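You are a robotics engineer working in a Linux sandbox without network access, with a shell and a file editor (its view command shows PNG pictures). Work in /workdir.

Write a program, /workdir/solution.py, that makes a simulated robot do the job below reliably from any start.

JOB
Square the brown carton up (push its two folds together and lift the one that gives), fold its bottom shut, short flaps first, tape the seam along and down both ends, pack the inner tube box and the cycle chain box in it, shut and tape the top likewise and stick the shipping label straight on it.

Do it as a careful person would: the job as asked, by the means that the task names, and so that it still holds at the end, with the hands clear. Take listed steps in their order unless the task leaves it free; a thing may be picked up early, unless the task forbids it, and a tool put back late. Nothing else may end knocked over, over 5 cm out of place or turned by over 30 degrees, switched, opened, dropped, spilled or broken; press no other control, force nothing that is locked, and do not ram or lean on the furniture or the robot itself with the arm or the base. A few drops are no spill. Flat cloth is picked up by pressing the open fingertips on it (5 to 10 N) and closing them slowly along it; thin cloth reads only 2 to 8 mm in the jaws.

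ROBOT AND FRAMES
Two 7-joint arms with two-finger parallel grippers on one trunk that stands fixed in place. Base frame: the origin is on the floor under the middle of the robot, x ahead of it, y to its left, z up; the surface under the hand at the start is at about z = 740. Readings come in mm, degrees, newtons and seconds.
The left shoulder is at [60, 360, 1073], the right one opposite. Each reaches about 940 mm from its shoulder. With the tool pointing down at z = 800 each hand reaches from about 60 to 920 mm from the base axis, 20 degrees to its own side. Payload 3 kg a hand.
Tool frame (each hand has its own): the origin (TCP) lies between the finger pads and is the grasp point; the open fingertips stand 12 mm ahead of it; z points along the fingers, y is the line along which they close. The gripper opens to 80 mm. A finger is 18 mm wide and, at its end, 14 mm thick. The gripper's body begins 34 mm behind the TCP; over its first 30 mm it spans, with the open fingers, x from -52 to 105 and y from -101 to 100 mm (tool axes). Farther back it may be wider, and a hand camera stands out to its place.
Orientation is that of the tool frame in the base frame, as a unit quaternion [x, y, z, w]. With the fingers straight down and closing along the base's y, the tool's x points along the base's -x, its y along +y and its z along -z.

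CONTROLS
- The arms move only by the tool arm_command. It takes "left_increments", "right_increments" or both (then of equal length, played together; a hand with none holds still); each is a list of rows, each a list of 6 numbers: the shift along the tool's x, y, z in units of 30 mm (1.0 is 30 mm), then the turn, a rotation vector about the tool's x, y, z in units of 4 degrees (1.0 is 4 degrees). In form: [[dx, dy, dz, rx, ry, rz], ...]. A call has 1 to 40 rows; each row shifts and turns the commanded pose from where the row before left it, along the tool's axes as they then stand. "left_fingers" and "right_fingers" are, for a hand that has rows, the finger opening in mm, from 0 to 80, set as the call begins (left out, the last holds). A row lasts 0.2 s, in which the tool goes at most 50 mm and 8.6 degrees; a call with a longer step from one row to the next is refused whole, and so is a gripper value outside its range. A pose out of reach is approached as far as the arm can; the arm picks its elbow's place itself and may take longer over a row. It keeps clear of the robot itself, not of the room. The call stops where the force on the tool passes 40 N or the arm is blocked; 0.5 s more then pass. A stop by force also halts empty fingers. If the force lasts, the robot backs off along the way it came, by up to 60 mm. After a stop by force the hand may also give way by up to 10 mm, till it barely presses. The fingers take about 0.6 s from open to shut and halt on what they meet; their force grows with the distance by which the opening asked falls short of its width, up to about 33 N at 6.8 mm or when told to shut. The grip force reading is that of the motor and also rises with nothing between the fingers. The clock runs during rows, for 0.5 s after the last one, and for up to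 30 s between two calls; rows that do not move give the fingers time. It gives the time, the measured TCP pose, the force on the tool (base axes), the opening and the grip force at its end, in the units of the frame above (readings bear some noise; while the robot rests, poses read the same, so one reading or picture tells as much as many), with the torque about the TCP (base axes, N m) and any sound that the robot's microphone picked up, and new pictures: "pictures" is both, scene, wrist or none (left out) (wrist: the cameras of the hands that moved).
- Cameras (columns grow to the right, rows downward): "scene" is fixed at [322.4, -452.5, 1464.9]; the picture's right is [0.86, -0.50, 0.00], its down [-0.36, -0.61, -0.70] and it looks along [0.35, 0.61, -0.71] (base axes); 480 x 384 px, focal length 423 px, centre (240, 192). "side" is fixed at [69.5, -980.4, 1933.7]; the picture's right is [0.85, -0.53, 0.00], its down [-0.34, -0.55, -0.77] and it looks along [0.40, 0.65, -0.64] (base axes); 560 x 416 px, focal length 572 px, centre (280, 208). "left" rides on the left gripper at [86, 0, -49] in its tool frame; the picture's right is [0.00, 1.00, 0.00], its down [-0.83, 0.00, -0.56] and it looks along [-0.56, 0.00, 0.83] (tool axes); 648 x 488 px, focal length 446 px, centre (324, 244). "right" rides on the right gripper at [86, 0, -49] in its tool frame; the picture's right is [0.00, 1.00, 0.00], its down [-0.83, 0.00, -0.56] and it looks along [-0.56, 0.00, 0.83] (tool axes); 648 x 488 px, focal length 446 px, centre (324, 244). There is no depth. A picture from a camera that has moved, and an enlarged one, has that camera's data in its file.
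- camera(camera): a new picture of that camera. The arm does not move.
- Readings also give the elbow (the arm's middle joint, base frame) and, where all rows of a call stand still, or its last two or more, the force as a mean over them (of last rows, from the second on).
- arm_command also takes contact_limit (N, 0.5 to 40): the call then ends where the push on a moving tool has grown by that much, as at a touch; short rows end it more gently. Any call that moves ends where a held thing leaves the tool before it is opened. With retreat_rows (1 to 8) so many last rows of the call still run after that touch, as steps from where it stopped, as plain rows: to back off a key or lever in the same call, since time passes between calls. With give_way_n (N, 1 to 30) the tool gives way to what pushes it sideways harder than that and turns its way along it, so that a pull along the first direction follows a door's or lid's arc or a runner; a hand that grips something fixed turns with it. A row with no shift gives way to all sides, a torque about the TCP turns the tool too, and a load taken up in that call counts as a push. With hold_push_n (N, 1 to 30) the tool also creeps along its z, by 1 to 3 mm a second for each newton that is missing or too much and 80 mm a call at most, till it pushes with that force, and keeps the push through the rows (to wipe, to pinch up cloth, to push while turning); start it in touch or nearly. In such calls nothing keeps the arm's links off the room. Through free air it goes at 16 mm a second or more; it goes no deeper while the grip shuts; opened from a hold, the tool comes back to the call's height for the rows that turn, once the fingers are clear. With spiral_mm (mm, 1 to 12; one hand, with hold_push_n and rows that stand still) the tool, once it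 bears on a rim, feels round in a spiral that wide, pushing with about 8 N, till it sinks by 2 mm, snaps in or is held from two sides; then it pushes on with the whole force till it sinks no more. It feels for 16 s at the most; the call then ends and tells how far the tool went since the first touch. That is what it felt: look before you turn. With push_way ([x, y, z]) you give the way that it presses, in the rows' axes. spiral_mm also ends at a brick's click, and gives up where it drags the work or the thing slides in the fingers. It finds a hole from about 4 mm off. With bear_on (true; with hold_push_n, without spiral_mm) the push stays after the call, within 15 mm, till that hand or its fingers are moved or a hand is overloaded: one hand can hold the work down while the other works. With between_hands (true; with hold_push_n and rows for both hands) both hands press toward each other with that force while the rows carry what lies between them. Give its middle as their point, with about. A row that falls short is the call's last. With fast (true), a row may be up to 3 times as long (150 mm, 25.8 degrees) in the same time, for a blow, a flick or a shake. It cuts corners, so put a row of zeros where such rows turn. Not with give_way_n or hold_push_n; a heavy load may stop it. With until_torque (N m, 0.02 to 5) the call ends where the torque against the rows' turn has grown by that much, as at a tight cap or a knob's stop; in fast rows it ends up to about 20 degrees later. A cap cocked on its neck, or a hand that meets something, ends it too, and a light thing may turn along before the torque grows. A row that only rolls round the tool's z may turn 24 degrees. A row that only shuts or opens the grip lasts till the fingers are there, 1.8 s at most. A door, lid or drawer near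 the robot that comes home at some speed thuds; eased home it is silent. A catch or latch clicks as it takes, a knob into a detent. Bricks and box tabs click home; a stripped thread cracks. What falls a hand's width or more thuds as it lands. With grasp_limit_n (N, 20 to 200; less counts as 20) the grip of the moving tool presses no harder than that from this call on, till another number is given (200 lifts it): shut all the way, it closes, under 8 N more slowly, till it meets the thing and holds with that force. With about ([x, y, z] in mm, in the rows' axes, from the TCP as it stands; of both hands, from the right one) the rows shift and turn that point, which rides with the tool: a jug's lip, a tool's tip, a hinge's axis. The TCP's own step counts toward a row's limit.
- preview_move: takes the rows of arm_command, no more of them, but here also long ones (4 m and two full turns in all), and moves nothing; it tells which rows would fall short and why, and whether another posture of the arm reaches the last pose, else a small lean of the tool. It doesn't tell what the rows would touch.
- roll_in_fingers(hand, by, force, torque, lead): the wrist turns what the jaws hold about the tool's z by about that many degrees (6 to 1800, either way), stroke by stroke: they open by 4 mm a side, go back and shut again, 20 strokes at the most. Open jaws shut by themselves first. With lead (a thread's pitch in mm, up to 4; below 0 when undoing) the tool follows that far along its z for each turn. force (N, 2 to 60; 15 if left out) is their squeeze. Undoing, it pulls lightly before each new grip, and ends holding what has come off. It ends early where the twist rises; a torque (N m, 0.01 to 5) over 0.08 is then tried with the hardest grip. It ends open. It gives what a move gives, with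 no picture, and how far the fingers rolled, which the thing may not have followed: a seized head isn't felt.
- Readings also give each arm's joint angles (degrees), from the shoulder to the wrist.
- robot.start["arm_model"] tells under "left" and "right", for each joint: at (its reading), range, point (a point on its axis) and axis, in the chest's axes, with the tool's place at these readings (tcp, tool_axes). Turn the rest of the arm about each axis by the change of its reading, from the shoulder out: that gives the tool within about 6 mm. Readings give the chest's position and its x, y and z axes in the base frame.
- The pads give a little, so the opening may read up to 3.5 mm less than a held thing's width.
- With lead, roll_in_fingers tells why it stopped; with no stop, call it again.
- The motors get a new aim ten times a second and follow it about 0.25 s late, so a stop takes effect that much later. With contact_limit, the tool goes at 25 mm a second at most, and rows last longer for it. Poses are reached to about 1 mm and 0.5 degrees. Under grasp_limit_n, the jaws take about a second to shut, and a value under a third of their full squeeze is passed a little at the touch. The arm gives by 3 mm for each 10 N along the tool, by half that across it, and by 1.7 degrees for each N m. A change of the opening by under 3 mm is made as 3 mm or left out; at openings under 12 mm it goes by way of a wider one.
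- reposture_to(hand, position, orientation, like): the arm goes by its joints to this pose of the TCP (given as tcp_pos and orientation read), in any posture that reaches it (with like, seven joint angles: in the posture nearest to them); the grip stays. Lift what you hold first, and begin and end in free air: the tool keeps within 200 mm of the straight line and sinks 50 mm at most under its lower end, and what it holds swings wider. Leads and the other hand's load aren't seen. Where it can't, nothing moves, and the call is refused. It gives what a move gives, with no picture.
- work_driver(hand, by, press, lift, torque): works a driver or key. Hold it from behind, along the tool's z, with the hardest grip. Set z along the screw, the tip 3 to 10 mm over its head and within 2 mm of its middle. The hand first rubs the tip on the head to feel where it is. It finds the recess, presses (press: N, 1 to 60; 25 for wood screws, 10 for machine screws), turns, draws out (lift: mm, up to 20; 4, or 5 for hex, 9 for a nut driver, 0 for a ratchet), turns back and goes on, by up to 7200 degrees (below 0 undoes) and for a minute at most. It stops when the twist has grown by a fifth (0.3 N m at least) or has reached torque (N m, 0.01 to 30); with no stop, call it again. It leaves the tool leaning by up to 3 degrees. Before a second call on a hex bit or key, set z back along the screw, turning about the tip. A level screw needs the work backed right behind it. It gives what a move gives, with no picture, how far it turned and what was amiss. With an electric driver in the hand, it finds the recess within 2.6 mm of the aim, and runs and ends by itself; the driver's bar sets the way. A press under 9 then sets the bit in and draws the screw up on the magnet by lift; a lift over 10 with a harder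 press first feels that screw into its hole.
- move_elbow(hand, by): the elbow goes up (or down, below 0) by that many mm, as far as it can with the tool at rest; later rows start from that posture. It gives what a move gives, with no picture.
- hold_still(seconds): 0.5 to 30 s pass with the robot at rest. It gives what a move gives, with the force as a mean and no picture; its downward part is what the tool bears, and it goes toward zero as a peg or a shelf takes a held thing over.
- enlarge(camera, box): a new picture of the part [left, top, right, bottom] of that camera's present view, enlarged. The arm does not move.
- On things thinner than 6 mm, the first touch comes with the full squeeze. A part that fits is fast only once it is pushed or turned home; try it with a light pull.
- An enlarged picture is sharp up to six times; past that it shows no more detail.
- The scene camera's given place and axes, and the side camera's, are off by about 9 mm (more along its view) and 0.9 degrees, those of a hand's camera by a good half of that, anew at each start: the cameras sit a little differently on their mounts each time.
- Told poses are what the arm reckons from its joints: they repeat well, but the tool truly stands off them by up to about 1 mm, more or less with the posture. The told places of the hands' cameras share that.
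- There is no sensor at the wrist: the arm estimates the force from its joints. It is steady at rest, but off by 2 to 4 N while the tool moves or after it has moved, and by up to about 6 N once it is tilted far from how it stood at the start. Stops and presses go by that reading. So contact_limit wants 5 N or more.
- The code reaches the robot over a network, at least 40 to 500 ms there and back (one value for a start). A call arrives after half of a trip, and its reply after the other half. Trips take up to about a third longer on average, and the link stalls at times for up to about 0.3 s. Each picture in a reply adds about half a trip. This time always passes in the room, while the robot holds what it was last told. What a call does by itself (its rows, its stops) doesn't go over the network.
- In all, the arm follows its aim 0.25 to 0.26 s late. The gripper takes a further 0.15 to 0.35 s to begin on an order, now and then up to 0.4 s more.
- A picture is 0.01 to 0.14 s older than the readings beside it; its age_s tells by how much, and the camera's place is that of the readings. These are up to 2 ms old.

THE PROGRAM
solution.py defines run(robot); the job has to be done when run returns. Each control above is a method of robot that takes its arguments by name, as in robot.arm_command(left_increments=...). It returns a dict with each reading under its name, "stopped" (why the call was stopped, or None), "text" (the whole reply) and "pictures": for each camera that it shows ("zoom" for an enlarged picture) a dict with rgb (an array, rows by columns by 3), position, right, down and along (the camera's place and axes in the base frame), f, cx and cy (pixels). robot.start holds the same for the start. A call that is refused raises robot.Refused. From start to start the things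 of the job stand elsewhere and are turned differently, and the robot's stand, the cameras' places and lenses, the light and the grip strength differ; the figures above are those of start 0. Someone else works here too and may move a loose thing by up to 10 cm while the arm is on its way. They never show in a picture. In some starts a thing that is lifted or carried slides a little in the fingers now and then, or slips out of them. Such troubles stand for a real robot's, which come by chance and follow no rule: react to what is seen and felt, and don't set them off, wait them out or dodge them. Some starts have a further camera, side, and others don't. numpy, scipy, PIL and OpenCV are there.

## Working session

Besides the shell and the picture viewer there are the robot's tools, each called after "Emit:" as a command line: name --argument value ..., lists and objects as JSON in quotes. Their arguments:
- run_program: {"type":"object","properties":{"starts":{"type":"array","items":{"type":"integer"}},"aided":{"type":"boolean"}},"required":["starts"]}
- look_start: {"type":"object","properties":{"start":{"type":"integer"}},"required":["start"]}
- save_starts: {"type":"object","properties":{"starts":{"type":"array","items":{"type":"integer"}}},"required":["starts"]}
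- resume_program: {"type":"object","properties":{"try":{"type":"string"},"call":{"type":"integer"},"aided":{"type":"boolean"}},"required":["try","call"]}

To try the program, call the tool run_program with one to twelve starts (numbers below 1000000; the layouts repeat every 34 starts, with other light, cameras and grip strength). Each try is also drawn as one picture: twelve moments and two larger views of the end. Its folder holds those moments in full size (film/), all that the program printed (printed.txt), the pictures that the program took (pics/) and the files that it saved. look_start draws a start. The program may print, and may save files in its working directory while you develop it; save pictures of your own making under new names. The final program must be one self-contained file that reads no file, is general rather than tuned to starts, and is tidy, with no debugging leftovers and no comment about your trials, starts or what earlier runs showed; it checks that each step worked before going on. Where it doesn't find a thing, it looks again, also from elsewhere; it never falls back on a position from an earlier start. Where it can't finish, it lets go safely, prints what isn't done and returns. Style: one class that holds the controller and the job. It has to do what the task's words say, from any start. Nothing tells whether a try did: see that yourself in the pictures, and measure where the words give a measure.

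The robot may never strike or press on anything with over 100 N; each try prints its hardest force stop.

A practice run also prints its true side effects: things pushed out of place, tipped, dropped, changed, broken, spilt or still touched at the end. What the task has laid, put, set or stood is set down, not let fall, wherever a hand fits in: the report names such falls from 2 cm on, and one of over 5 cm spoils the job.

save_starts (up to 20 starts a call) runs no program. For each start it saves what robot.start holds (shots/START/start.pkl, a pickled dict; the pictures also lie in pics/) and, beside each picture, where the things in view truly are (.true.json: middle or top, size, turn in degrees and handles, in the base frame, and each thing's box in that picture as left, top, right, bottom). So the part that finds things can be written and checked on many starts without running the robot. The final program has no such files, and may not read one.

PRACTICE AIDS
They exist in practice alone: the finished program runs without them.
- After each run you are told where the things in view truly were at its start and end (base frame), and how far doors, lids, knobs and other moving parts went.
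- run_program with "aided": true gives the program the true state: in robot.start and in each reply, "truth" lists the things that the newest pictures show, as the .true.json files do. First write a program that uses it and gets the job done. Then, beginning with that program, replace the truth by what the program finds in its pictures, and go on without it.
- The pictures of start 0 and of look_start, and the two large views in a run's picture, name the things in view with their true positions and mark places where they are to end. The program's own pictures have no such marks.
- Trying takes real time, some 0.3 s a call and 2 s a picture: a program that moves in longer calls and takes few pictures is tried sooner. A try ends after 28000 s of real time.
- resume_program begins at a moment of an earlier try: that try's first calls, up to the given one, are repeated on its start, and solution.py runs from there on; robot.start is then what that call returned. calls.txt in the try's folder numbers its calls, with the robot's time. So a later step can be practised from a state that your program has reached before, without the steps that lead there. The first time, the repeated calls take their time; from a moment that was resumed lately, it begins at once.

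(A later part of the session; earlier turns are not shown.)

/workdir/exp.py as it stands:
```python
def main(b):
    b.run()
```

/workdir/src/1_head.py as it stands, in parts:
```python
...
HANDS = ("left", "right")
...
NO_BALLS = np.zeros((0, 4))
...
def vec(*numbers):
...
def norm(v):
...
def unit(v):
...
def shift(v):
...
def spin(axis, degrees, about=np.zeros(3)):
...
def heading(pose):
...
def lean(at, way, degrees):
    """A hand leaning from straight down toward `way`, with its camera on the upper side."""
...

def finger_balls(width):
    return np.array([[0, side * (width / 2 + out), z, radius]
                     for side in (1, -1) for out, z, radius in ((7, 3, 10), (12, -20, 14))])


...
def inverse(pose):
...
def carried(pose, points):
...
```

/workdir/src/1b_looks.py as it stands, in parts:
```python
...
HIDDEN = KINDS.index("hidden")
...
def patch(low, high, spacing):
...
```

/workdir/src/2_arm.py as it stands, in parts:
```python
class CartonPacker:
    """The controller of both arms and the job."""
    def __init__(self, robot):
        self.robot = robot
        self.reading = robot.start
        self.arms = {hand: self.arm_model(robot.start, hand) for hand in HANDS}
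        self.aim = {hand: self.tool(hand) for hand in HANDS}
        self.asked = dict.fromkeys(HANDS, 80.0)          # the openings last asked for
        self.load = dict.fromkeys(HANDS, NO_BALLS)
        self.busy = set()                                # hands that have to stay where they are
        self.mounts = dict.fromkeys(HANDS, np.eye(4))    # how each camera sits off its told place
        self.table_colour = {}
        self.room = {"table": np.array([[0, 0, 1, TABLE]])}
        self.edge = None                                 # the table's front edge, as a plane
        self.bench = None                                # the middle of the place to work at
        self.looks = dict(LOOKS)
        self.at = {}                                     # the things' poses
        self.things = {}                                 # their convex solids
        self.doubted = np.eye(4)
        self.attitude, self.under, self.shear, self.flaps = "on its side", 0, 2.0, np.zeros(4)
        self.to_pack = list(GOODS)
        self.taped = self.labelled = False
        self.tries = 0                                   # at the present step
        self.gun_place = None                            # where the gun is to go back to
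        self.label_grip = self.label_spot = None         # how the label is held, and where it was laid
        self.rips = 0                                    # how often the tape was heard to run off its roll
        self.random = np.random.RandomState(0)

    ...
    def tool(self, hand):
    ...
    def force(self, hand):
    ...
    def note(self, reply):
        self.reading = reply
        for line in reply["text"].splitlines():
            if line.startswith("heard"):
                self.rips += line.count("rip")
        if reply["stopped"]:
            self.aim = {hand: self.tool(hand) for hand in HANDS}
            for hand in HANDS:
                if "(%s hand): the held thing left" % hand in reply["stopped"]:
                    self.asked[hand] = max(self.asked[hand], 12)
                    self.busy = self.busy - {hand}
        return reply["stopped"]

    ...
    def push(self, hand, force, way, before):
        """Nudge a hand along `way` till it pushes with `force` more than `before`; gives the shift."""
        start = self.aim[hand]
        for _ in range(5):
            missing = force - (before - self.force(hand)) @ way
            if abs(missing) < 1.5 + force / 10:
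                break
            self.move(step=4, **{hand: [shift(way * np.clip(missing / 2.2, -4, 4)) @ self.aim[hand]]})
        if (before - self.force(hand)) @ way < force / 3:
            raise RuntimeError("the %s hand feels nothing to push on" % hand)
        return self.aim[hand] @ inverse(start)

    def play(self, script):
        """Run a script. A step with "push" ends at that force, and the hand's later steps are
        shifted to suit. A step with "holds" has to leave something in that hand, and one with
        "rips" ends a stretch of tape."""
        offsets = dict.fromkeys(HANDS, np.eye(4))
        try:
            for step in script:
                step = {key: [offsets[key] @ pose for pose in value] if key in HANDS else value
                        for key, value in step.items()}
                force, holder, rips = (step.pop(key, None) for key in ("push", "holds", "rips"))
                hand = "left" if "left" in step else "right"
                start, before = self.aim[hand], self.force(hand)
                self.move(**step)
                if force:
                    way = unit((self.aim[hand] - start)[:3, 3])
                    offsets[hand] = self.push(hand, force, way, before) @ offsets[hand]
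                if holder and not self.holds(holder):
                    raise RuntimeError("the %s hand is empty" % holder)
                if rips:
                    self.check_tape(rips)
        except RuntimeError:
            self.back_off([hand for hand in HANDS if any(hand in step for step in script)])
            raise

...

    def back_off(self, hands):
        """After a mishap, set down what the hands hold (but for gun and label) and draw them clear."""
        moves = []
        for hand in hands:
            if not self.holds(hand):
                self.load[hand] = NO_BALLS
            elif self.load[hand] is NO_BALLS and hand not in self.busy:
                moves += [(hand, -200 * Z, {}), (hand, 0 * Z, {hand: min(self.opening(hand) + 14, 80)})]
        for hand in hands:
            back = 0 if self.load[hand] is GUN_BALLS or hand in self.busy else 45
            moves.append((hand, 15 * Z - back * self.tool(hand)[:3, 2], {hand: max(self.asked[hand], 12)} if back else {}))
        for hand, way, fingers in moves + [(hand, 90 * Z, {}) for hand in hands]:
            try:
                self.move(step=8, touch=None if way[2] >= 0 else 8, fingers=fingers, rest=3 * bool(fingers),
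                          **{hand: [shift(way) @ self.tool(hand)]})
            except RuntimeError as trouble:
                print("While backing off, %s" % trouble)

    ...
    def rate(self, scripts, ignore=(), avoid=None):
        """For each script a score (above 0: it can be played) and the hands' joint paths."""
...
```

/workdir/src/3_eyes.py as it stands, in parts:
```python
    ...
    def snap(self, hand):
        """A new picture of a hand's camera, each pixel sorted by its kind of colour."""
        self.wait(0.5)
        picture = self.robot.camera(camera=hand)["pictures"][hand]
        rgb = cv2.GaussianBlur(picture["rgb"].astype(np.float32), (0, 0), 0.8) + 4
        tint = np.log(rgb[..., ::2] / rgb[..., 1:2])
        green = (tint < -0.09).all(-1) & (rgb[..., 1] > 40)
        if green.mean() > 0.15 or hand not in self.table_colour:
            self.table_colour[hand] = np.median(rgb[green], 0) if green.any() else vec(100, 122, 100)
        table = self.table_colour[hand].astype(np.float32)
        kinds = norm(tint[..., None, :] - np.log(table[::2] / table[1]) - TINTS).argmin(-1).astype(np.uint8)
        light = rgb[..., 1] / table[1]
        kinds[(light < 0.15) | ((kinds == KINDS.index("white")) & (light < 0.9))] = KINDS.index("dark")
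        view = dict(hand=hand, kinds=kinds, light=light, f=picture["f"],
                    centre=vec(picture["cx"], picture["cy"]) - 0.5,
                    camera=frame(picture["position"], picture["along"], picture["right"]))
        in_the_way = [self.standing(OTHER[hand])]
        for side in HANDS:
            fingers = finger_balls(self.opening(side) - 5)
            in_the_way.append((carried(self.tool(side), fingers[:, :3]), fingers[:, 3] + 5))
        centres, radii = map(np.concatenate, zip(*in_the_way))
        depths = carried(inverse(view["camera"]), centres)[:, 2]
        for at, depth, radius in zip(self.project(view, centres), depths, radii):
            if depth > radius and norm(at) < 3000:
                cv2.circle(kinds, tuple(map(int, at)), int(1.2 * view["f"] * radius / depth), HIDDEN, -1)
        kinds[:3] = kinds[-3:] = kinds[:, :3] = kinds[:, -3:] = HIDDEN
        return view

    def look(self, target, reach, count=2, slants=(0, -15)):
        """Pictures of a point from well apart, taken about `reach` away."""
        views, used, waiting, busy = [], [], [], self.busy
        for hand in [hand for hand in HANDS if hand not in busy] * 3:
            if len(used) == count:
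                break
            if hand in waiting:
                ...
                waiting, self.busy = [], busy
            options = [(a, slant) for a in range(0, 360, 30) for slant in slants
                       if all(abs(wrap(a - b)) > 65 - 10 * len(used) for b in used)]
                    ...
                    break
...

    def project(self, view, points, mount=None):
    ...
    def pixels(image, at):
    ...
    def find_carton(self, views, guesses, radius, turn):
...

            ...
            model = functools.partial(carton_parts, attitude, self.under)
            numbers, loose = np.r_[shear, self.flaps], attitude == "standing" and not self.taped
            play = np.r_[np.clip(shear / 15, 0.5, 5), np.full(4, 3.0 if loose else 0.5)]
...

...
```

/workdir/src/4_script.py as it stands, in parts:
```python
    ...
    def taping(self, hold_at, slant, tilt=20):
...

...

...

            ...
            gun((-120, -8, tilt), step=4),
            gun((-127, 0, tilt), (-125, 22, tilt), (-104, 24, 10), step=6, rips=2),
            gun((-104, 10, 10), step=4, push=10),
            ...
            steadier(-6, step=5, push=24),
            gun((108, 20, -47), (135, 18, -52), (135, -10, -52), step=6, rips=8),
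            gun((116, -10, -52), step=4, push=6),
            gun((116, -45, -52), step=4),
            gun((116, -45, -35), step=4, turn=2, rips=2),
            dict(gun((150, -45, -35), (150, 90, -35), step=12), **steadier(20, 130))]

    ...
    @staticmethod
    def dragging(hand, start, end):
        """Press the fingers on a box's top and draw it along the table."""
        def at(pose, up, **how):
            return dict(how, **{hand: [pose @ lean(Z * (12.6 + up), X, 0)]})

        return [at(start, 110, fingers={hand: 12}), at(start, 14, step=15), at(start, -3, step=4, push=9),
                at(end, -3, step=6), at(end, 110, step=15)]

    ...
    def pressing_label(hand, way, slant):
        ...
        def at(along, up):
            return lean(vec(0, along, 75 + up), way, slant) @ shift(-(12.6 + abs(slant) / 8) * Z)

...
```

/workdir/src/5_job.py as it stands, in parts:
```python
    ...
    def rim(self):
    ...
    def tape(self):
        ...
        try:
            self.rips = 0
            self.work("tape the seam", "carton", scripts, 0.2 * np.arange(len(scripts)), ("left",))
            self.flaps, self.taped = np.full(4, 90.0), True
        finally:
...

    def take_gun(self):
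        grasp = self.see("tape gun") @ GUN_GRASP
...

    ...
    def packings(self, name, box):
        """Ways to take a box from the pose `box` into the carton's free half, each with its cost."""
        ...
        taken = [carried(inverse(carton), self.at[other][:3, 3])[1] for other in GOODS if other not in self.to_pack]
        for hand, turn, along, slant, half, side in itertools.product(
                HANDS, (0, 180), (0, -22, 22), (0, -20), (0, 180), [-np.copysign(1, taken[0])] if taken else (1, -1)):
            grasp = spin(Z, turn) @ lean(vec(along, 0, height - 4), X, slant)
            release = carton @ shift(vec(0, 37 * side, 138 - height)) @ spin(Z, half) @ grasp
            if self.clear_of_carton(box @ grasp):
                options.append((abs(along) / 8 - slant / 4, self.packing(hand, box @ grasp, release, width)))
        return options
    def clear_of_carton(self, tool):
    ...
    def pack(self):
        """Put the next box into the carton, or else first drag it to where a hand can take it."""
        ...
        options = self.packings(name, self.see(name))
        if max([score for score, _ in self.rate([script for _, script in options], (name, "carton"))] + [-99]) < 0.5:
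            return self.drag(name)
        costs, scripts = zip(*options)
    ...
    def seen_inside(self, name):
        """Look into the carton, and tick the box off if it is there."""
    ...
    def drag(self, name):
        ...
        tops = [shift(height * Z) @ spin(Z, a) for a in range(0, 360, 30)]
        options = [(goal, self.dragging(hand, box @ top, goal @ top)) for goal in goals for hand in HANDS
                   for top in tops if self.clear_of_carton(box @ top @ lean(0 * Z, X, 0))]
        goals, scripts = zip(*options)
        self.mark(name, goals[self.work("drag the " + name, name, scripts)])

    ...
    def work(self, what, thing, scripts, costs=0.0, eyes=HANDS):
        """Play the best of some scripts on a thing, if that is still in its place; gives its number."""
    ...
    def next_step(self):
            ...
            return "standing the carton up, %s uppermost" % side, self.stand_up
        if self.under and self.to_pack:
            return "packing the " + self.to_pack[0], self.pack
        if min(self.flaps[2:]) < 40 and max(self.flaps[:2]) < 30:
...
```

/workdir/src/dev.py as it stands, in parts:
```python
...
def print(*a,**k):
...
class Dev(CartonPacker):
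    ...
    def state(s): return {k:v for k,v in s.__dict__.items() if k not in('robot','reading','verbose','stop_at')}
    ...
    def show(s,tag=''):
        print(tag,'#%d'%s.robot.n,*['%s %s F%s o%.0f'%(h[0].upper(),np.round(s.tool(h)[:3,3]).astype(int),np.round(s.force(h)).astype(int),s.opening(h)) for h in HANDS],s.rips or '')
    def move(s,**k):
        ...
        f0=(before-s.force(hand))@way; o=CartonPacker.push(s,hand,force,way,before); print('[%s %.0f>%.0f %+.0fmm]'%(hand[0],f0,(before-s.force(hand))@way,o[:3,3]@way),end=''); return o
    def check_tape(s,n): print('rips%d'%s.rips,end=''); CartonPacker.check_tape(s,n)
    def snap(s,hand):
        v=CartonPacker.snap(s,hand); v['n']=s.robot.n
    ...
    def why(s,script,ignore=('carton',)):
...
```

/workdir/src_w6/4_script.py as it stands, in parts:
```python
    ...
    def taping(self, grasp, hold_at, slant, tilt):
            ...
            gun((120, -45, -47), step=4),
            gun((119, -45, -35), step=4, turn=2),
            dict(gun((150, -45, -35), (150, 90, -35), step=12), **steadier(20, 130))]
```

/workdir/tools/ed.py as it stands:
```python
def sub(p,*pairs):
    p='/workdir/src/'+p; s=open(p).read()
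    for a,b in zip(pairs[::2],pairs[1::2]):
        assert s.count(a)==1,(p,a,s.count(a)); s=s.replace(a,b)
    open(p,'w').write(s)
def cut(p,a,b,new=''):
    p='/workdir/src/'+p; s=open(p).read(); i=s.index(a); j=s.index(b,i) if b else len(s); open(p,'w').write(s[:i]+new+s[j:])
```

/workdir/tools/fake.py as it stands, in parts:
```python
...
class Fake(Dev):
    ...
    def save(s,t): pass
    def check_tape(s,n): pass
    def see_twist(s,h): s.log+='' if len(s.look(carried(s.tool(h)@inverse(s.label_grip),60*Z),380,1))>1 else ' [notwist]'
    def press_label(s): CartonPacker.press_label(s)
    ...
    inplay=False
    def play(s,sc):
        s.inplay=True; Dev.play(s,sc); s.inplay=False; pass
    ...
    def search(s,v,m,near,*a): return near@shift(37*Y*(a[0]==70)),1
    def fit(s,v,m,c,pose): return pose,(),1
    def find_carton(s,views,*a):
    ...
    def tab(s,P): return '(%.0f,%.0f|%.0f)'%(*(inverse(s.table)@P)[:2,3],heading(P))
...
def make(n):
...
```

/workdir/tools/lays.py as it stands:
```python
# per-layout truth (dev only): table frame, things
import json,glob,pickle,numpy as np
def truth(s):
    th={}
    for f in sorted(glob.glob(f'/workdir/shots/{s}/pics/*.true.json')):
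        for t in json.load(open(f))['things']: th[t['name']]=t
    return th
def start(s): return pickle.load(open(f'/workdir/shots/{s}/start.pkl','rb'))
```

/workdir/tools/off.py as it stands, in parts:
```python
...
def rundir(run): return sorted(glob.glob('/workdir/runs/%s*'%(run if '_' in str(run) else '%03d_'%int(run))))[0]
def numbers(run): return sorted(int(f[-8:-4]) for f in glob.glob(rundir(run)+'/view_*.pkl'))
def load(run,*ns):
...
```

View /workdir/v/a.png

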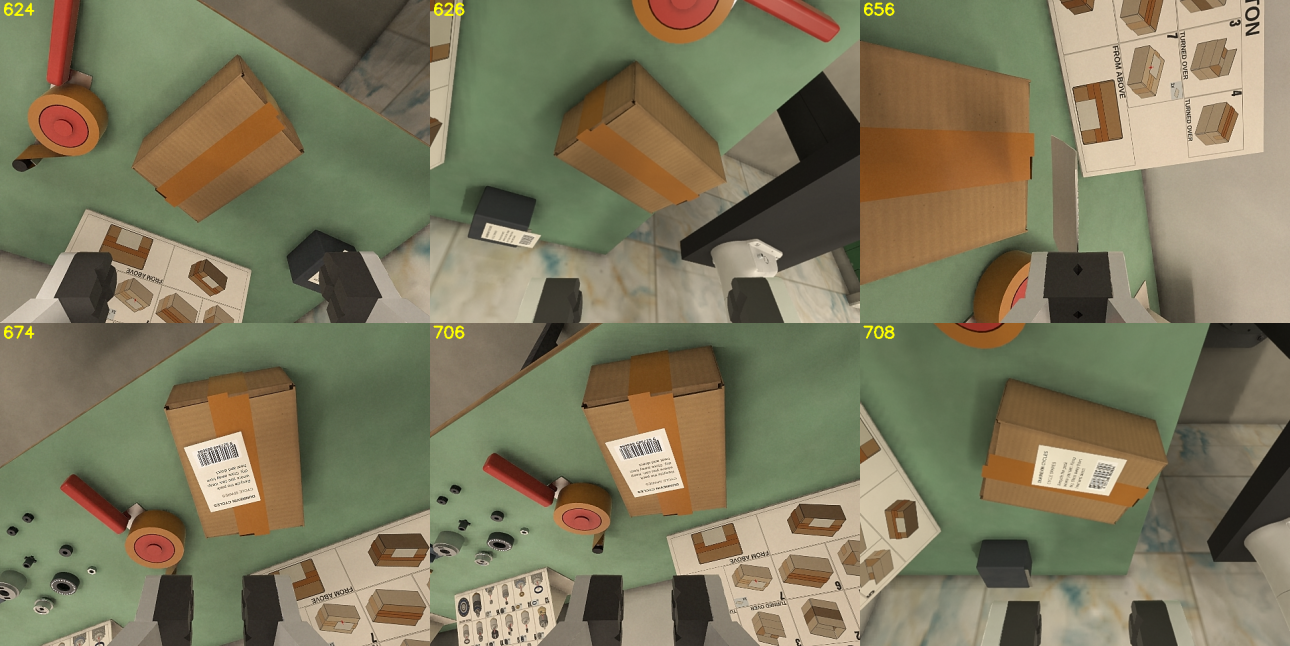

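```bash
cd /workdir && python3 - <<'E'
import sys; sys.path.insert(0,'tools')
from ed import *
sub('3_eyes.py','''        view = dict(hand=hand, kinds=kinds, light=light, f=picture["f"],''','''        view = dict(hand=hand, kinds=kinds, light=light, warmth=tint[..., 0] - tint[..., 1], f=picture["f"],''')
E
cat > /tmp/tp.py <<'E'
import sys; sys.argv=['x']
exec(open('/workdir/tools/off.py').read().split("if __name__")[0])
np.set_printoptions(precision=2,linewidth=200)
def prof(b,v):
    top=b.at['carton']@shift((b.rim()+6)*Z)
    rows=[(-112,-d) for d in (45,35,25,15,8)]+[(y,0) for y in (-100,-70,-35,0,35,70,100)]+[(112,-d) for d in (8,15,25,35,45)]
    out=[]
    cam=carried(inverse(top),v['camera'][:3,3])
    for y,z in rows:
        P=carried(top,np.array([(x,y,z) for x in (-12,-6,6,12,-55,-42,42,55)]))
        at=b.project(v,P); w=b.pixels(v['warmth'],at); hid=(b.pixels(v['kinds'],at)==HIDDEN).any()
        face=unit(cam-vec(0,y,z))[1]*np.sign(y) if z else 1
        out.append('  -- ' if hid or face<0.15 else '%5.2f'%(np.median(w[:4])-np.median(w[4:])))
    return ' '.join(out)
for run in ('067_start0','067_start9','067_start29','066_start9','068_start9'):
    for n in numbers(run):
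        d=pickle.load(open(rundir(run)+'/view_%04d.pkl'%n,'rb')); s=d['state']
        if s['taped'] and s['attitude']=='standing':
            b,V=load(run,n)
            if norm(V[0]['camera'][:3,3]-b.at['carton'][:3,3])<620:
                p=prof(b,V[0])
                if p.count('--')<11: print(run[-10:],n,p)
E
python3 /tmp/tp.py
```

```text
067_start0 221   --    --    --    --    --   0.54  0.57  0.57  0.44  0.47  0.60  0.65  0.62  0.70  0.61  0.61  0.59
067_start0 223   --    --    --    --    --   0.59  0.59  0.60  0.45  0.41  0.52  0.55   --    --    --    --    -- 
067_start0 456   --    --    --    --    --   0.63  0.62  0.58  0.55  0.56  0.61  0.64  0.58  0.66  0.61  0.56  0.41
067_start0 458  0.14  0.15  0.14  0.16  0.20  0.62  0.61  0.59  0.55  0.52  0.59  0.58   --    --    --    --    -- 
067_start0 477   --    --   0.15  0.13  0.17  0.68  0.68  0.68  0.68  0.65  0.63  0.65   --    --    --    --    -- 
067_start0 480   --    --    --    --    --   0.55  0.55  0.56  0.62  0.65  0.63  0.62   --    --    --    --    -- 
067_start0 507   --    --    --    --    --   0.52  0.52  0.49  0.47  0.53  0.57  0.62  0.52  0.52  0.49  0.48  0.34
067_start0 509   --    --    --    --    --   0.56  0.53  0.49  0.45  0.50  0.53  0.55   --    --    --    --    -- 
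067_start0 513   --    --    --    --    --   0.51  0.56  0.55  0.43  0.44  0.56  0.60  0.55  0.67  0.61  0.57  0.46
067_start0 515   --    --    --    --    --   0.57  0.60  0.59  0.44  0.40  0.50  0.52   --    --    --    --    -- 
067_start0 539   --    --    --    --    --   0.54  0.56  0.56  0.61  0.60  0.59  0.61  0.70  0.67  0.66  0.66  0.66
067_start0 541   --    --    --    --    --   0.55  0.54  0.50  0.50  0.50  0.51  0.56   --    --    --    --    -- 
067_start0 560   --    --    --    --    --   0.58  0.53  0.56  0.58  0.56  0.54  0.57   --    --    --    --    -- 
067_start0 563   --    --    --    --    --   0.58  0.60  0.59  0.63  0.66  0.65  0.64  0.41  0.36  0.17  0.09  0.10
067_start0 586  0.09  0.18  0.23  0.34  0.17  0.30  0.02  0.01  0.06 -0.09  0.14  0.22   --    --    --    --    -- 
067_start0 588   --    --    --    --    --   0.65  0.17  0.01 -0.13 -0.20  0.61  0.65  0.72  0.61  0.61  0.49  0.46
067_start0 617   --    --    --    --    --   0.58  0.13  0.10 -0.18 -0.22  0.45  0.58   --    --    --    --    -- 
067_start0 619   --    --    --    --    --   0.66 -0.22 -0.23 -0.24 -0.25  0.58  0.60   --    --    --    --    -- 
067_start9 295   --    --    --    --    --   0.58  0.56  0.59  0.61  0.66  0.64  0.66  0.57  0.65  0.61  0.57  0.55
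067_start9 297   --    --    --    --    --   0.53  0.46  0.46  0.48  0.50  0.50  0.53   --    --    --    --    -- 
067_start9 624   --    --    --    --    --   0.58  0.55  0.58  0.59  0.62  0.64  0.64   --    --    --    --    -- 
067_start9 626  0.53  0.50  0.53  0.56  0.39  0.51  0.46  0.48  0.52  0.49  0.49  0.57   --    --    --    --    -- 
067_start9 644  0.53  0.46  0.49  0.52  0.46  0.63  0.63  0.66  0.69  0.64  0.61  0.62   --    --    --    --    -- 
067_start9 648   --    --    --    --    --   0.63  0.60  0.58  0.57  0.59  0.62  0.65  0.37  0.46  0.39  0.32  0.32
067_start9 674   --    --    --    --    --   0.52  0.53 -0.27 -0.27 -0.22  0.57  0.58  0.37  0.37  0.23  0.22  0.20
067_start9 676  0.31  0.31  0.33  0.32  0.30  0.59  0.58 -0.26 -0.26 -0.22  0.56  0.59   --    --    --    --    -- 
067_start9 706   --    --    --    --    --   0.45  0.42 -0.29 -0.24 -0.25  0.47  0.48  0.46  0.56  0.56  0.54  0.55
067_start9 708   --    --    --    --    --   0.63  0.62 -0.27 -0.28 -0.24  0.62  0.61   --    --    --    --    -- 
67_start29 240   --    --    --    --    --   0.65  0.60  0.59  0.58  0.58  0.57  0.58  0.77  0.77  0.77  0.75  0.02
67_start29 242   --    --    --    --    --   0.56  0.58  0.60  0.54  0.55  0.51  0.49   --    --    --    --    -- 
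066_start9 244   --    --    --    --    --   0.60  0.62  0.64  0.66  0.65  0.61  0.64  0.57  0.56  0.54  0.55  0.53
066_start9 246  0.26  0.26  0.26  0.32  0.47  0.62  0.60  0.57  0.57  0.57  0.47  0.43   --    --    --    --    -- 
066_start9 534   --    --    --    --    --   0.57  0.53  0.51  0.48  0.45  0.44  0.46  0.36  0.34  0.29  0.25  0.23
066_start9 536  0.22  0.22  0.20  0.21  0.23  0.61  0.60  0.60  0.59  0.57  0.58  0.58   --    --    --    --    -- 
066_start9 551   --    --    --    --    --   0.60  0.64  0.65  0.67  0.68  0.61  0.62  0.64  0.58  0.52  0.58  0.54
066_start9 553   --    --    --    --    --   0.59  0.58  0.56  0.56  0.54  0.49  0.50   --    --    --    --    -- 
066_start9 573   --    --    --    --    --   0.61  0.61  0.60  0.60  0.62  0.64  0.66   --    --    --    --    -- 
066_start9 576   --    --    --    --    --   0.58  0.58  0.59  0.61  0.62  0.64  0.70  0.39  0.30  0.19  0.17  0.16
066_start9 584   --    --    --    --    --   0.55  0.55  0.52  0.52  0.59  0.57  0.66  0.47  0.43  0.39  0.34  0.32
066_start9 586   --    --    --    --    --   0.61  0.62  0.57  0.52  0.54  0.57  0.58   --    --    --    --    -- 
066_start9 614   --    --    --    --    --  -0.24 -0.01 -0.00  0.00 -0.25  0.19  0.84  0.86  0.83  0.83  0.79  0.77
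066_start9 616   --    --    --    --    --   0.63  0.63  0.61  0.60  0.58  0.48  0.48   --    --    --    --    -- 
066_start9 628   --    --    --    --    --   0.57  0.50  0.26  0.09  0.23  0.34  0.28  0.26  0.23  0.32  0.30  0.30
066_start9 630   --    --    --    --    --   0.63  0.62  0.60  0.55  0.55  0.58  0.58   --    --    --    --    -- 
066_start9 640   --    --    --    --    --  -0.01 -0.00 -0.01 -0.33 -0.53  0.03  0.61  0.50  0.50  0.41  0.35  0.32
066_start9 642   --    --    --    --    --   0.62  0.61  0.56  0.49  0.50  0.53  0.54   --    --    --    --    -- 
066_start9 652   --    --    --    --    --   0.00 -0.00 -0.00  0.00 -0.26  0.62  0.67  0.49  0.42  0.18  0.17  0.17
066_start9 654  0.21  0.21  0.23  0.22  0.24  0.51  0.44  0.46  0.47  0.42  0.48  0.55   --    --    --    --    -- 
068_start9 663   --    --    --    --    --  -0.12  0.27 -0.26  0.03  0.25  0.19  0.29   --    --    --    --    -- 
068_start9 666  0.02  0.01  0.01 -0.00  0.05 -0.23  0.24  0.46 -0.01 -0.25 -0.06  0.00   --    --    --    --    -- 
068_start9 696   --    --    --    --    --   0.02  0.53  0.25  0.02 -0.01  0.09 -0.01 -0.04  0.01  0.01  0.00  0.05
068_start9 698   --    --    --    --    --   0.02  0.41  0.23 -0.02  0.00 -0.02 -0.01   --    --    --    --    -- 
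068_start9 725   --    --    --    --    --  -0.00  0.56  0.25  0.01  0.01  0.16  0.01 -0.03  0.01  0.00  0.00  0.12
068_start9 727   --    --    --    --    --   0.01  0.58  0.27  0.02  0.01  0.08 -0.01   --    --    --    --    -- 
```

```bash
cd /workdir && python3 - <<'E'
import sys; sys.path.insert(0,'tools')
from ed import *
sub('2_arm.py','''        self.rips = 0                                    # how often the tape was heard to run off its roll
''','','''        for line in reply["text"].splitlines():
            if line.startswith("heard"):
                self.rips += line.count("rip")
''','','self.taped = self.labelled = False','self.tape_laid = self.taped = self.labelled = False',
'''shifted to suit. A step with "holds" has to leave something in that hand, and one with
        "rips" ends a stretch of tape."""''','''shifted to suit. A step with "holds" has to leave something in that hand."""''',
'''force, holder, rips = (step.pop(key, None) for key in ("push", "holds", "rips"))''','''force, holder = step.pop("push", None), step.pop("holds", None)''',
'''                if rips:
                    self.check_tape(rips)
''','')
cut('2_arm.py','    def check_tape','    def back_off')
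cut('2_arm.py','        start = self.aim[hand]\n        for _ in range(5):','    def play(','''        start, gone = self.aim[hand], 0.0
        for _ in range(4):
            missing = force - (before - self.force(hand)) @ way
            if abs(missing) < 1.5 + force / 10 or (gone == 7 and missing > 0):
                break
            gone = min(gone + np.clip(missing / 2.2, -4, 4), 7)
            self.move(step=4, **{hand: [shift(gone * way) @ start]})
        return shift(gone * way)

''')
sub('4_script.py',', step=6, rips=2)',', step=6)',', step=6, rips=8)',', step=6)',', turn=2, rips=2)',', turn=2)')
sub('3_eyes.py','def look(self, target, reach, count=2, slants=(0, -15)):','def look(self, target, reach, count=2, slants=(0, -15), headings=range(0, 360, 30)):',
'options = [(a, slant) for a in range(0, 360, 30) for slant in slants','options = [(a, slant) for a in headings for slant in slants',
'''attitude == "standing" and not self.taped''','''attitude == "standing" and not self.taped''')
sub('5_job.py','''            self.rips = 0
''','','self.flaps, self.taped = np.full(4, 90.0), True','self.flaps, self.tape_laid = np.full(4, 90.0), True',
'''    def take_gun(self):''','''    def inspect_tape(self):
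        """See from either end that the tape, warmer in colour than the card, runs along the seam and down."""
        top, self.tape_laid = self.at["carton"] @ shift((self.rim() + 6) * Z), False
        for end in (top, top @ spin(Z, 180)):
            views = self.look(carried(end, -90 * Y), 340, 1, (0, -15), heading(end) + np.arange(50, 131, 20))
            for view, (y, z) in itertools.product(views, [(0, 0), (-35, 0), (-70, 0), (-98, 0), (-112, -14), (-112, -26)]):
                at = self.project(view, carried(end, patch((-56, y, z), (56, y, z), 4)))
                warmth = self.pixels(view["warmth"], at)
                tape, card = np.median(warmth[11:18]), np.median(np.r_[warmth[:4], warmth[-4:]])
                if tape - card < (0.08 if z else 0.2) and (self.pixels(view["kinds"], at) != HIDDEN).all():
                    raise RuntimeError("a stretch of the seam or of an end is bare")
        self.flaps, self.taped = np.full(4, 90.0), True

    def take_gun(self):''',
'''        if self.under and self.to_pack:
''','''        if self.tape_laid:
            return "inspecting the %s's tape" % side, self.inspect_tape
        if self.under and self.to_pack:
''')
sub('dev.py',",s.rips or '')",")","    def check_tape(s,n): print('rips%d'%s.rips,end=''); CartonPacker.check_tape(s,n)\n","""    def pixels(s,image,at):
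        r=CartonPacker.pixels(image,at)
        if at.shape==(29,2) and image.dtype!=np.uint8: print(' %.2f'%(np.median(r[11:18])-np.median(np.r_[r[:4],r[-4:]])),end='')
        return r
""")
s=open('tools/fake.py').read().replace("    def check_tape(s,n): pass\n","""    def inspect_tape(s):
        top=s.at['carton']@shift((s.rim()+6)*Z); s.tape_laid=False; s.taped=True
        for end in (top,top@spin(Z,180)):
            try: s.look(carried(end,-90*Y),340,1,(0,-15),heading(end)+np.arange(50,131,20))
            except RuntimeError: s.log+=' [noend]'
""")
open('tools/fake.py','w').write(s)
E
grep -n "rips" src/*.py; (LOW=5 timeout 570 python3 tools/fake.py 3 12 14 29 24 27 5 8)
```

```text
src/1b_looks.py:40:    """The label in strips as it hangs from the fingers: y runs along it from the pinch, z out of its face."""
src/4_script.py:139:    def squeezing(way, grips, outward, width):
src/4_script.py:142:        `grips` tells each hand's pose where it touches and `outward` the left hand's way off
src/4_script.py:145:            return dict(how, **{hand: [shift(up * Z) @ pose @ shift(side * out * outward) @ grips[hand]
src/4_script.py:159:        grips = {hand: frame(side * at + (rim - 4) * Z, -Z, side * outward) for hand, side in zip(HANDS, (1, -1))}
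src/4_script.py:160:        grips["left"] = shift(-slant / 3 * Z) @ grips["left"] @ spin(X, -slant)
src/4_script.py:162:        return self.squeezing([start, *way, end], grips, unit(at), 36)
src/4_script.py:168:        grips = {hand: spin(X, roll, middle) @ lean(middle + side * 91.5 * X, -side * X, 80)
src/4_script.py:171:        return spot @ shift(-35.5 * Y), self.squeezing([start, *way, end], grips, X, 50)
src/5_job.py:297:    def label_options(self, label, grips, carton):
src/5_job.py:299:                for hand, grip in grips for spot in self.label_spots(carton)]
src/5_job.py:304:        grips = [(hand, shift((12.6 - 12.6 * cosd(aside) - 9.5 * sind(abs(aside))) * Z) @ spin(Z, roll) @ spin(Y, aside))
src/5_job.py:306:        rated = self.rate([placed(label, self.peeling(*grip)) for grip in grips])
src/5_job.py:307:        grips = [grips[i] for i in np.argsort([-score for score, _ in rated])[:14]]
src/5_job.py:308:        hands, grasps, scripts = zip(*self.label_options(label, grips, carton))
src/5_job.py:312:                lambda spot: [script for *_, script in self.label_options(label, grips[:6], spot)]], keep=(70, 4))[0]
3 #474 97s (79,-499|-88) (82,-578|-88) (99,-515|0) (145,-515|85) (142,-435|90) (141,-555|85) OK
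12 #528 104s (75,-478|-147) (75,-495|-136) (74,-574|-136) (160,-371|15) (159,-371|70) (164,-430|90) (169,-399|15) (169,-399|70) no-hold  OK
14 #239 80s (109,-461|-125) (123,-539|-125) (160,-427|15) (161,-484|85) (166,-459|90) (160,-371|15)FAILED drag the inner tube box [-99. -99. -99. -99. -99.]
    left: label 16@3 | no posture 
29 #508 90s (75,-496|-136) (74,-575|-136) (168,-399|15) (168,-399|70) (164,-431|90) (168,-513|0) (161,-484|85) no-hold  OK
24 #500 72s (90,-481|-136) squa:2 (88,-560|-136) (169,-413|0) fold:3 (169,-413|85) (165,-454|70) (159,-441|0) pack:1 (161,-441|85) tape:2 no-hold  OK
27 #490 81s (109,-464|-127) squa:1 (120,-542|-127) (159,-385|0) fold:4 (161,-441|85) (165,-454|70) (159,-441|0) (169,-413|85) [1view] no-hold  OK
5 #473 111s (211,-499|-136) (154,-554|-136) (235,-475|-15) (141,-515|85) (142,-435|90) (99,-515|0) (195,-475|85) no-hold  OK
8 #491 113s (211,-473|-136) (154,-528|-136) (195,-505|-15) (155,-465|85) (188,-453|110) (99,-505|-0) (195,-505|85) hold:4 OK
```

```bash
cd /workdir && cat > /tmp/p14.py <<'E'
import sys; lay=[int(a) for a in sys.argv[1:]]; sys.argv=['x']
exec(open('/workdir/tools/fake.py').read().split("if __name__")[0])
def drag(s,name):
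    box=s.at[name]; print('DRAG',name,s.tab(box),'carton',s.tab(s.at['carton']),{k:s.tab(v) for k,v in s.at.items()})
    o=s.packings(name,box); r=s.rate([x for _,x in o],(name,'carton')); sc=np.array([x for x,_ in r]); print(len(o),np.sort(sc)[::-1][:8])
    if len(o): s.why(o[sc.argmax()][1],(name,'carton'))
    pickle.dump(s.state(),open('/tmp/drag%d.pkl'%s.lay,'wb'))
    raise KeyboardInterrupt
Fake.drag=drag
def go(n):
    b=make(n); b.lay=n
    try: b.run()
    except KeyboardInterrupt: pass
    return b.log
from multiprocessing import Pool
print(Pool(2).map(go,lay))
E
timeout 550 python3 /tmp/p14.py 14 17 19 12
```

```text
DRAG inner tube box (179,-140|-131) carton (160,-371|15) {'inner tube box': '(179,-140|-131)', 'cycle chain box': '(88,-150|-140)', 'label': '(309,-140|-135)', 'tape gun': '(227,-758|-40)', 'carton': '(160,-371|15)'}
88 [-0.7 -0.7 -0.7 -0.7 -0.7 -0.7 -0.7 -0.7]
    right: label -1@2 | arm 9 q4 9@2/24 own 146@2 miss 0
DRAG inner tube box (112,-65|1) carton (125,-465|-0) {'inner tube box': '(112,-65|1)', 'cycle chain box': '(83,-176|-47)', 'label': '(239,-82|-84)', 'tape gun': '(227,-758|5)', 'carton': '(125,-465|-0)'}
96 [-99. -99. -99. -99. -99. -99. -99. -99.]
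    left: left -29@0 label 12@2 | arm -15 q7 14@2/18 own -29@6 miss 0
DRAG cycle chain box (108,-62|-170) carton (115,-475|-0) {'inner tube box': '(115,-438|-0)', 'cycle chain box': '(108,-62|-170)', 'label': '(308,-140|-90)', 'tape gun': '(227,-758|5)', 'carton': '(115,-475|-0)'}
48 [-99. -99. -99. -99. -99. -99. -99. -99.]
    left: left -31@0 | arm -2480 q7 0@18/26 own -71@2 miss 4
The job is done.
[' slid:19 (109,-461|-125) squa:7 (123,-539|-125) stan:16 (160,-427|15) fold:19 fold:8 turn:18 (161,-484|85) take:18 tape:8 put:18 lay:7 (166,-459|90) stan:9 (160,-371|15)', ' slid:15 (261,-425|-112) squa:10 (231,-498|-112) stan:17 (245,-505|-15) fold:19 fold:17 turn:20 (245,-465|85) take:20 tape:18 put:19 lay:11 (198,-453|110) stan:19 (125,-465|-0)', ' slid:13 (198,-499|-136) squa:17 (141,-554|-136) stan:12 (99,-475|0) fold:19 fold:17 turn:19 (195,-515|85) take:19 tape:19 put:19 lay:12 (268,-503|110) stan:19 (115,-475|-0) pack:20', ' slid:18 (75,-478|-147) slid:16 (75,-495|-136) squa:5 (74,-574|-136) stan:18 (160,-371|15) fold:19 fold:13 turn:20 (159,-371|70) take:18 tape:7 put:19 lay:13 (164,-430|90) stan:13 (169,-399|15) pack:10 pack:20 fold:19 fold:12 turn:20 (169,-399|70) take:18 tape:7 put:17 take:8 carr:11 carr:8 no-hold  pres:20']
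```

```bash
cd /workdir && python3 - <<'E'
import sys; sys.path.insert(0,'tools')
from ed import *
sub('5_job.py','''(name, "carton"))] + [-99]) < 0.5:
            return self.drag(name)''','''(name, "carton"))] + [-99]) < 0:
            return self.to_pack.reverse() if len(self.to_pack) > 1 and self.tries % 2 else self.drag(name)''',
'''        for hand, turn, along, slant, half, side in itertools.product(
                HANDS, (0, 180), (0, -22, 22), (0, -20), (0, 180), [-np.copysign(1, taken[0])] if taken else (1, -1)):
            grasp = spin(Z, turn) @ lean(vec(along, 0, height - 4), X, slant)''','''        grasps = [(0, 4, 0), (0, 0, 0), (-22, 4, 0), (22, 4, 0), (0, 4, -20), (-22, 4, -20), (22, 4, -20)]
        for hand, turn, (along, depth, slant), half, side in itertools.product(
                HANDS, (0, 180), grasps, (0, 180), [-np.copysign(1, taken[0])] if taken else (1, -1)):
            grasp = spin(Z, turn) @ lean(vec(along, 0, height - depth), X, slant)''',
'release = carton @ shift(vec(0, 37 * side, 138 - height))','release = carton @ shift(vec(0, 37 * side, 134 + depth - height))',
'(abs(along) / 8 - slant / 4, self.packing','(abs(along) / 8 - slant / 4 - depth / 2, self.packing')
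s=open('tools/fake.py').read().replace("    def fit(s,v,m,c,pose)","    def seen_inside(s,name): return s.packed==name and CartonPacker.seen_inside(s,name)\n    packed=None\n    def work(s,what,thing,*a):\n        r=CartonPacker.work(s,what,thing,*a)\n        if what[:4]=='pack': s.packed=thing\n        if what[:4]=='drag': s.log+=' DRAG'\n        return r\n    def fit(s,v,m,c,pose)")
open('tools/fake.py','w').write(s)
E
cat > /tmp/d.py <<'E'
import sys; sys.argv=['x']
exec(open('/workdir/tools/fake.py').read().split("if __name__")[0])
for n in (14,17,19):
    b=make(n); b.__dict__.update(pickle.load(open('/tmp/drag%d.pkl'%n,'rb'))); b.load=dict.fromkeys(HANDS,NO_BALLS); b.log=''
    b.aim={h:b.tool(h) for h in HANDS}
    if n==14:
        rate=b.rate
        def spy(sc,*a,**k):
            r=rate(sc,*a,**k); print(len(sc),np.sort([x for x,_ in r])[::-1][:4],a); return r
        b.rate=spy
        try: b.drag('inner tube box')
        except KeyboardInterrupt: pass
        print(b.log); b.log=''; del b.rate; b.__dict__.update(pickle.load(open('/tmp/drag%d.pkl'%n,'rb'))); b.load=dict.fromkeys(HANDS,NO_BALLS); b.aim={h:b.tool(h) for h in HANDS}
    tried=collections.Counter()
    try:
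        while b.to_pack and sum(tried.values())<8:
            k=b.to_pack[0]; b.tries=tried[k]=tried[k]+1
            try: b.pack()
            except RuntimeError as e: print(e)
            b.log+=' '+k[:5]+b.tab(b.at[k])
    except KeyboardInterrupt: pass
    print(n,b.log)
E
timeout 550 python3 /tmp/d.py
```

```text
1000 [3.2 3.2 2.9 2.9] (('carton',),)
48 [-99. -99. -99. -99.] (('inner tube box', 'carton'),)
  FAILED drag the inner tube box [-99. -99. -99. -99. -99.]
    left: label 16@3 | no postureTraceback (most recent call last):
  File "/tmp/d.py", line 13, in <module>
    print(b.log); b.log=''; del b.rate; b.__dict__.update(pickle.load(open('/tmp/drag%d.pkl'%n,'rb'))); b.load=dict.fromkeys(HANDS,NO_BALLS); b.aim={h:b.tool(h) for h in HANDS}
                                ^^^^^^
AttributeError: 'Fake' object has no attribute 'rate'. Did you mean: 'route'?
```

```bash
cd /workdir && python3 - <<'E'
import sys; sys.path.insert(0,'tools')
from ed import *
sub('1_head.py','''def finger_balls''','''def pressing_at(at, way, degrees):
    """A hand leaning toward `way`, or away from it, whose fingertips touch a level top at that point."""
    return lean(at, way, degrees) @ shift(-(12.6 + abs(degrees) / 8) * Z)


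def finger_balls''')
sub('4_script.py','def dragging(hand, start, end):','def dragging(hand, start, end, slant):','[pose @ lean(Z * (12.6 + up), X, 0)]','[pose @ pressing_at(up * Z, X, slant)]',
'return lean(vec(0, along, 75 + up), way, slant) @ shift(-(12.6 + abs(slant) / 8) * Z)','return pressing_at(vec(0, along, 75 + up), way, slant)')
sub('5_job.py','''        options = [(goal, self.dragging(hand, box @ top, goal @ top)) for goal in goals for hand in HANDS
                   for top in tops if self.clear_of_carton(box @ top @ lean(0 * Z, X, 0))]
        goals, scripts = zip(*options)
''','''        options = [(goal, self.dragging(hand, box @ top, goal @ top, slant))
                   for goal, hand, top, slant in itertools.product(goals, HANDS, tops, (0, -25, 25))
                   if self.clear_of_carton(box @ top @ lean(0 * Z, X, slant))]
        goals, scripts = zip(*options)
''')
E
sed -i '/if n==14:/,/b.aim={h:b.tool(h) for h in HANDS}$/d' /tmp/d.py; cat /tmp/d.py | sed -n 3,8p; timeout 550 python3 /tmp/d.py
```

```text
for n in (14,17,19):
    b=make(n); b.__dict__.update(pickle.load(open('/tmp/drag%d.pkl'%n,'rb'))); b.load=dict.fromkeys(HANDS,NO_BALLS); b.log=''
    b.aim={h:b.tool(h) for h in HANDS}
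    tried=collections.Counter()
    try:
        while b.to_pack and sum(tried.values())<8:
14  inner(179,-140|-131) pack:4 cycle(128,-352|15) drag:19 DRAG inner(131,-127|-131) pack:20 inner(128,-352|15)
17  inner(112,-65|1) pack:12 cycle(125,-428|-0) drag:12 DRAG inner(112,-155|1) pack:18 inner(125,-428|-0)
19  drag:17 DRAG cycle(108,-192|-170) pack:20 cycle(115,-438|-0)
```

```bash
cd /workdir && python3 tools/build.py && python3 -c "
import ast;ast.parse(open('solution.py').read())"
```

```text
(no output)
```

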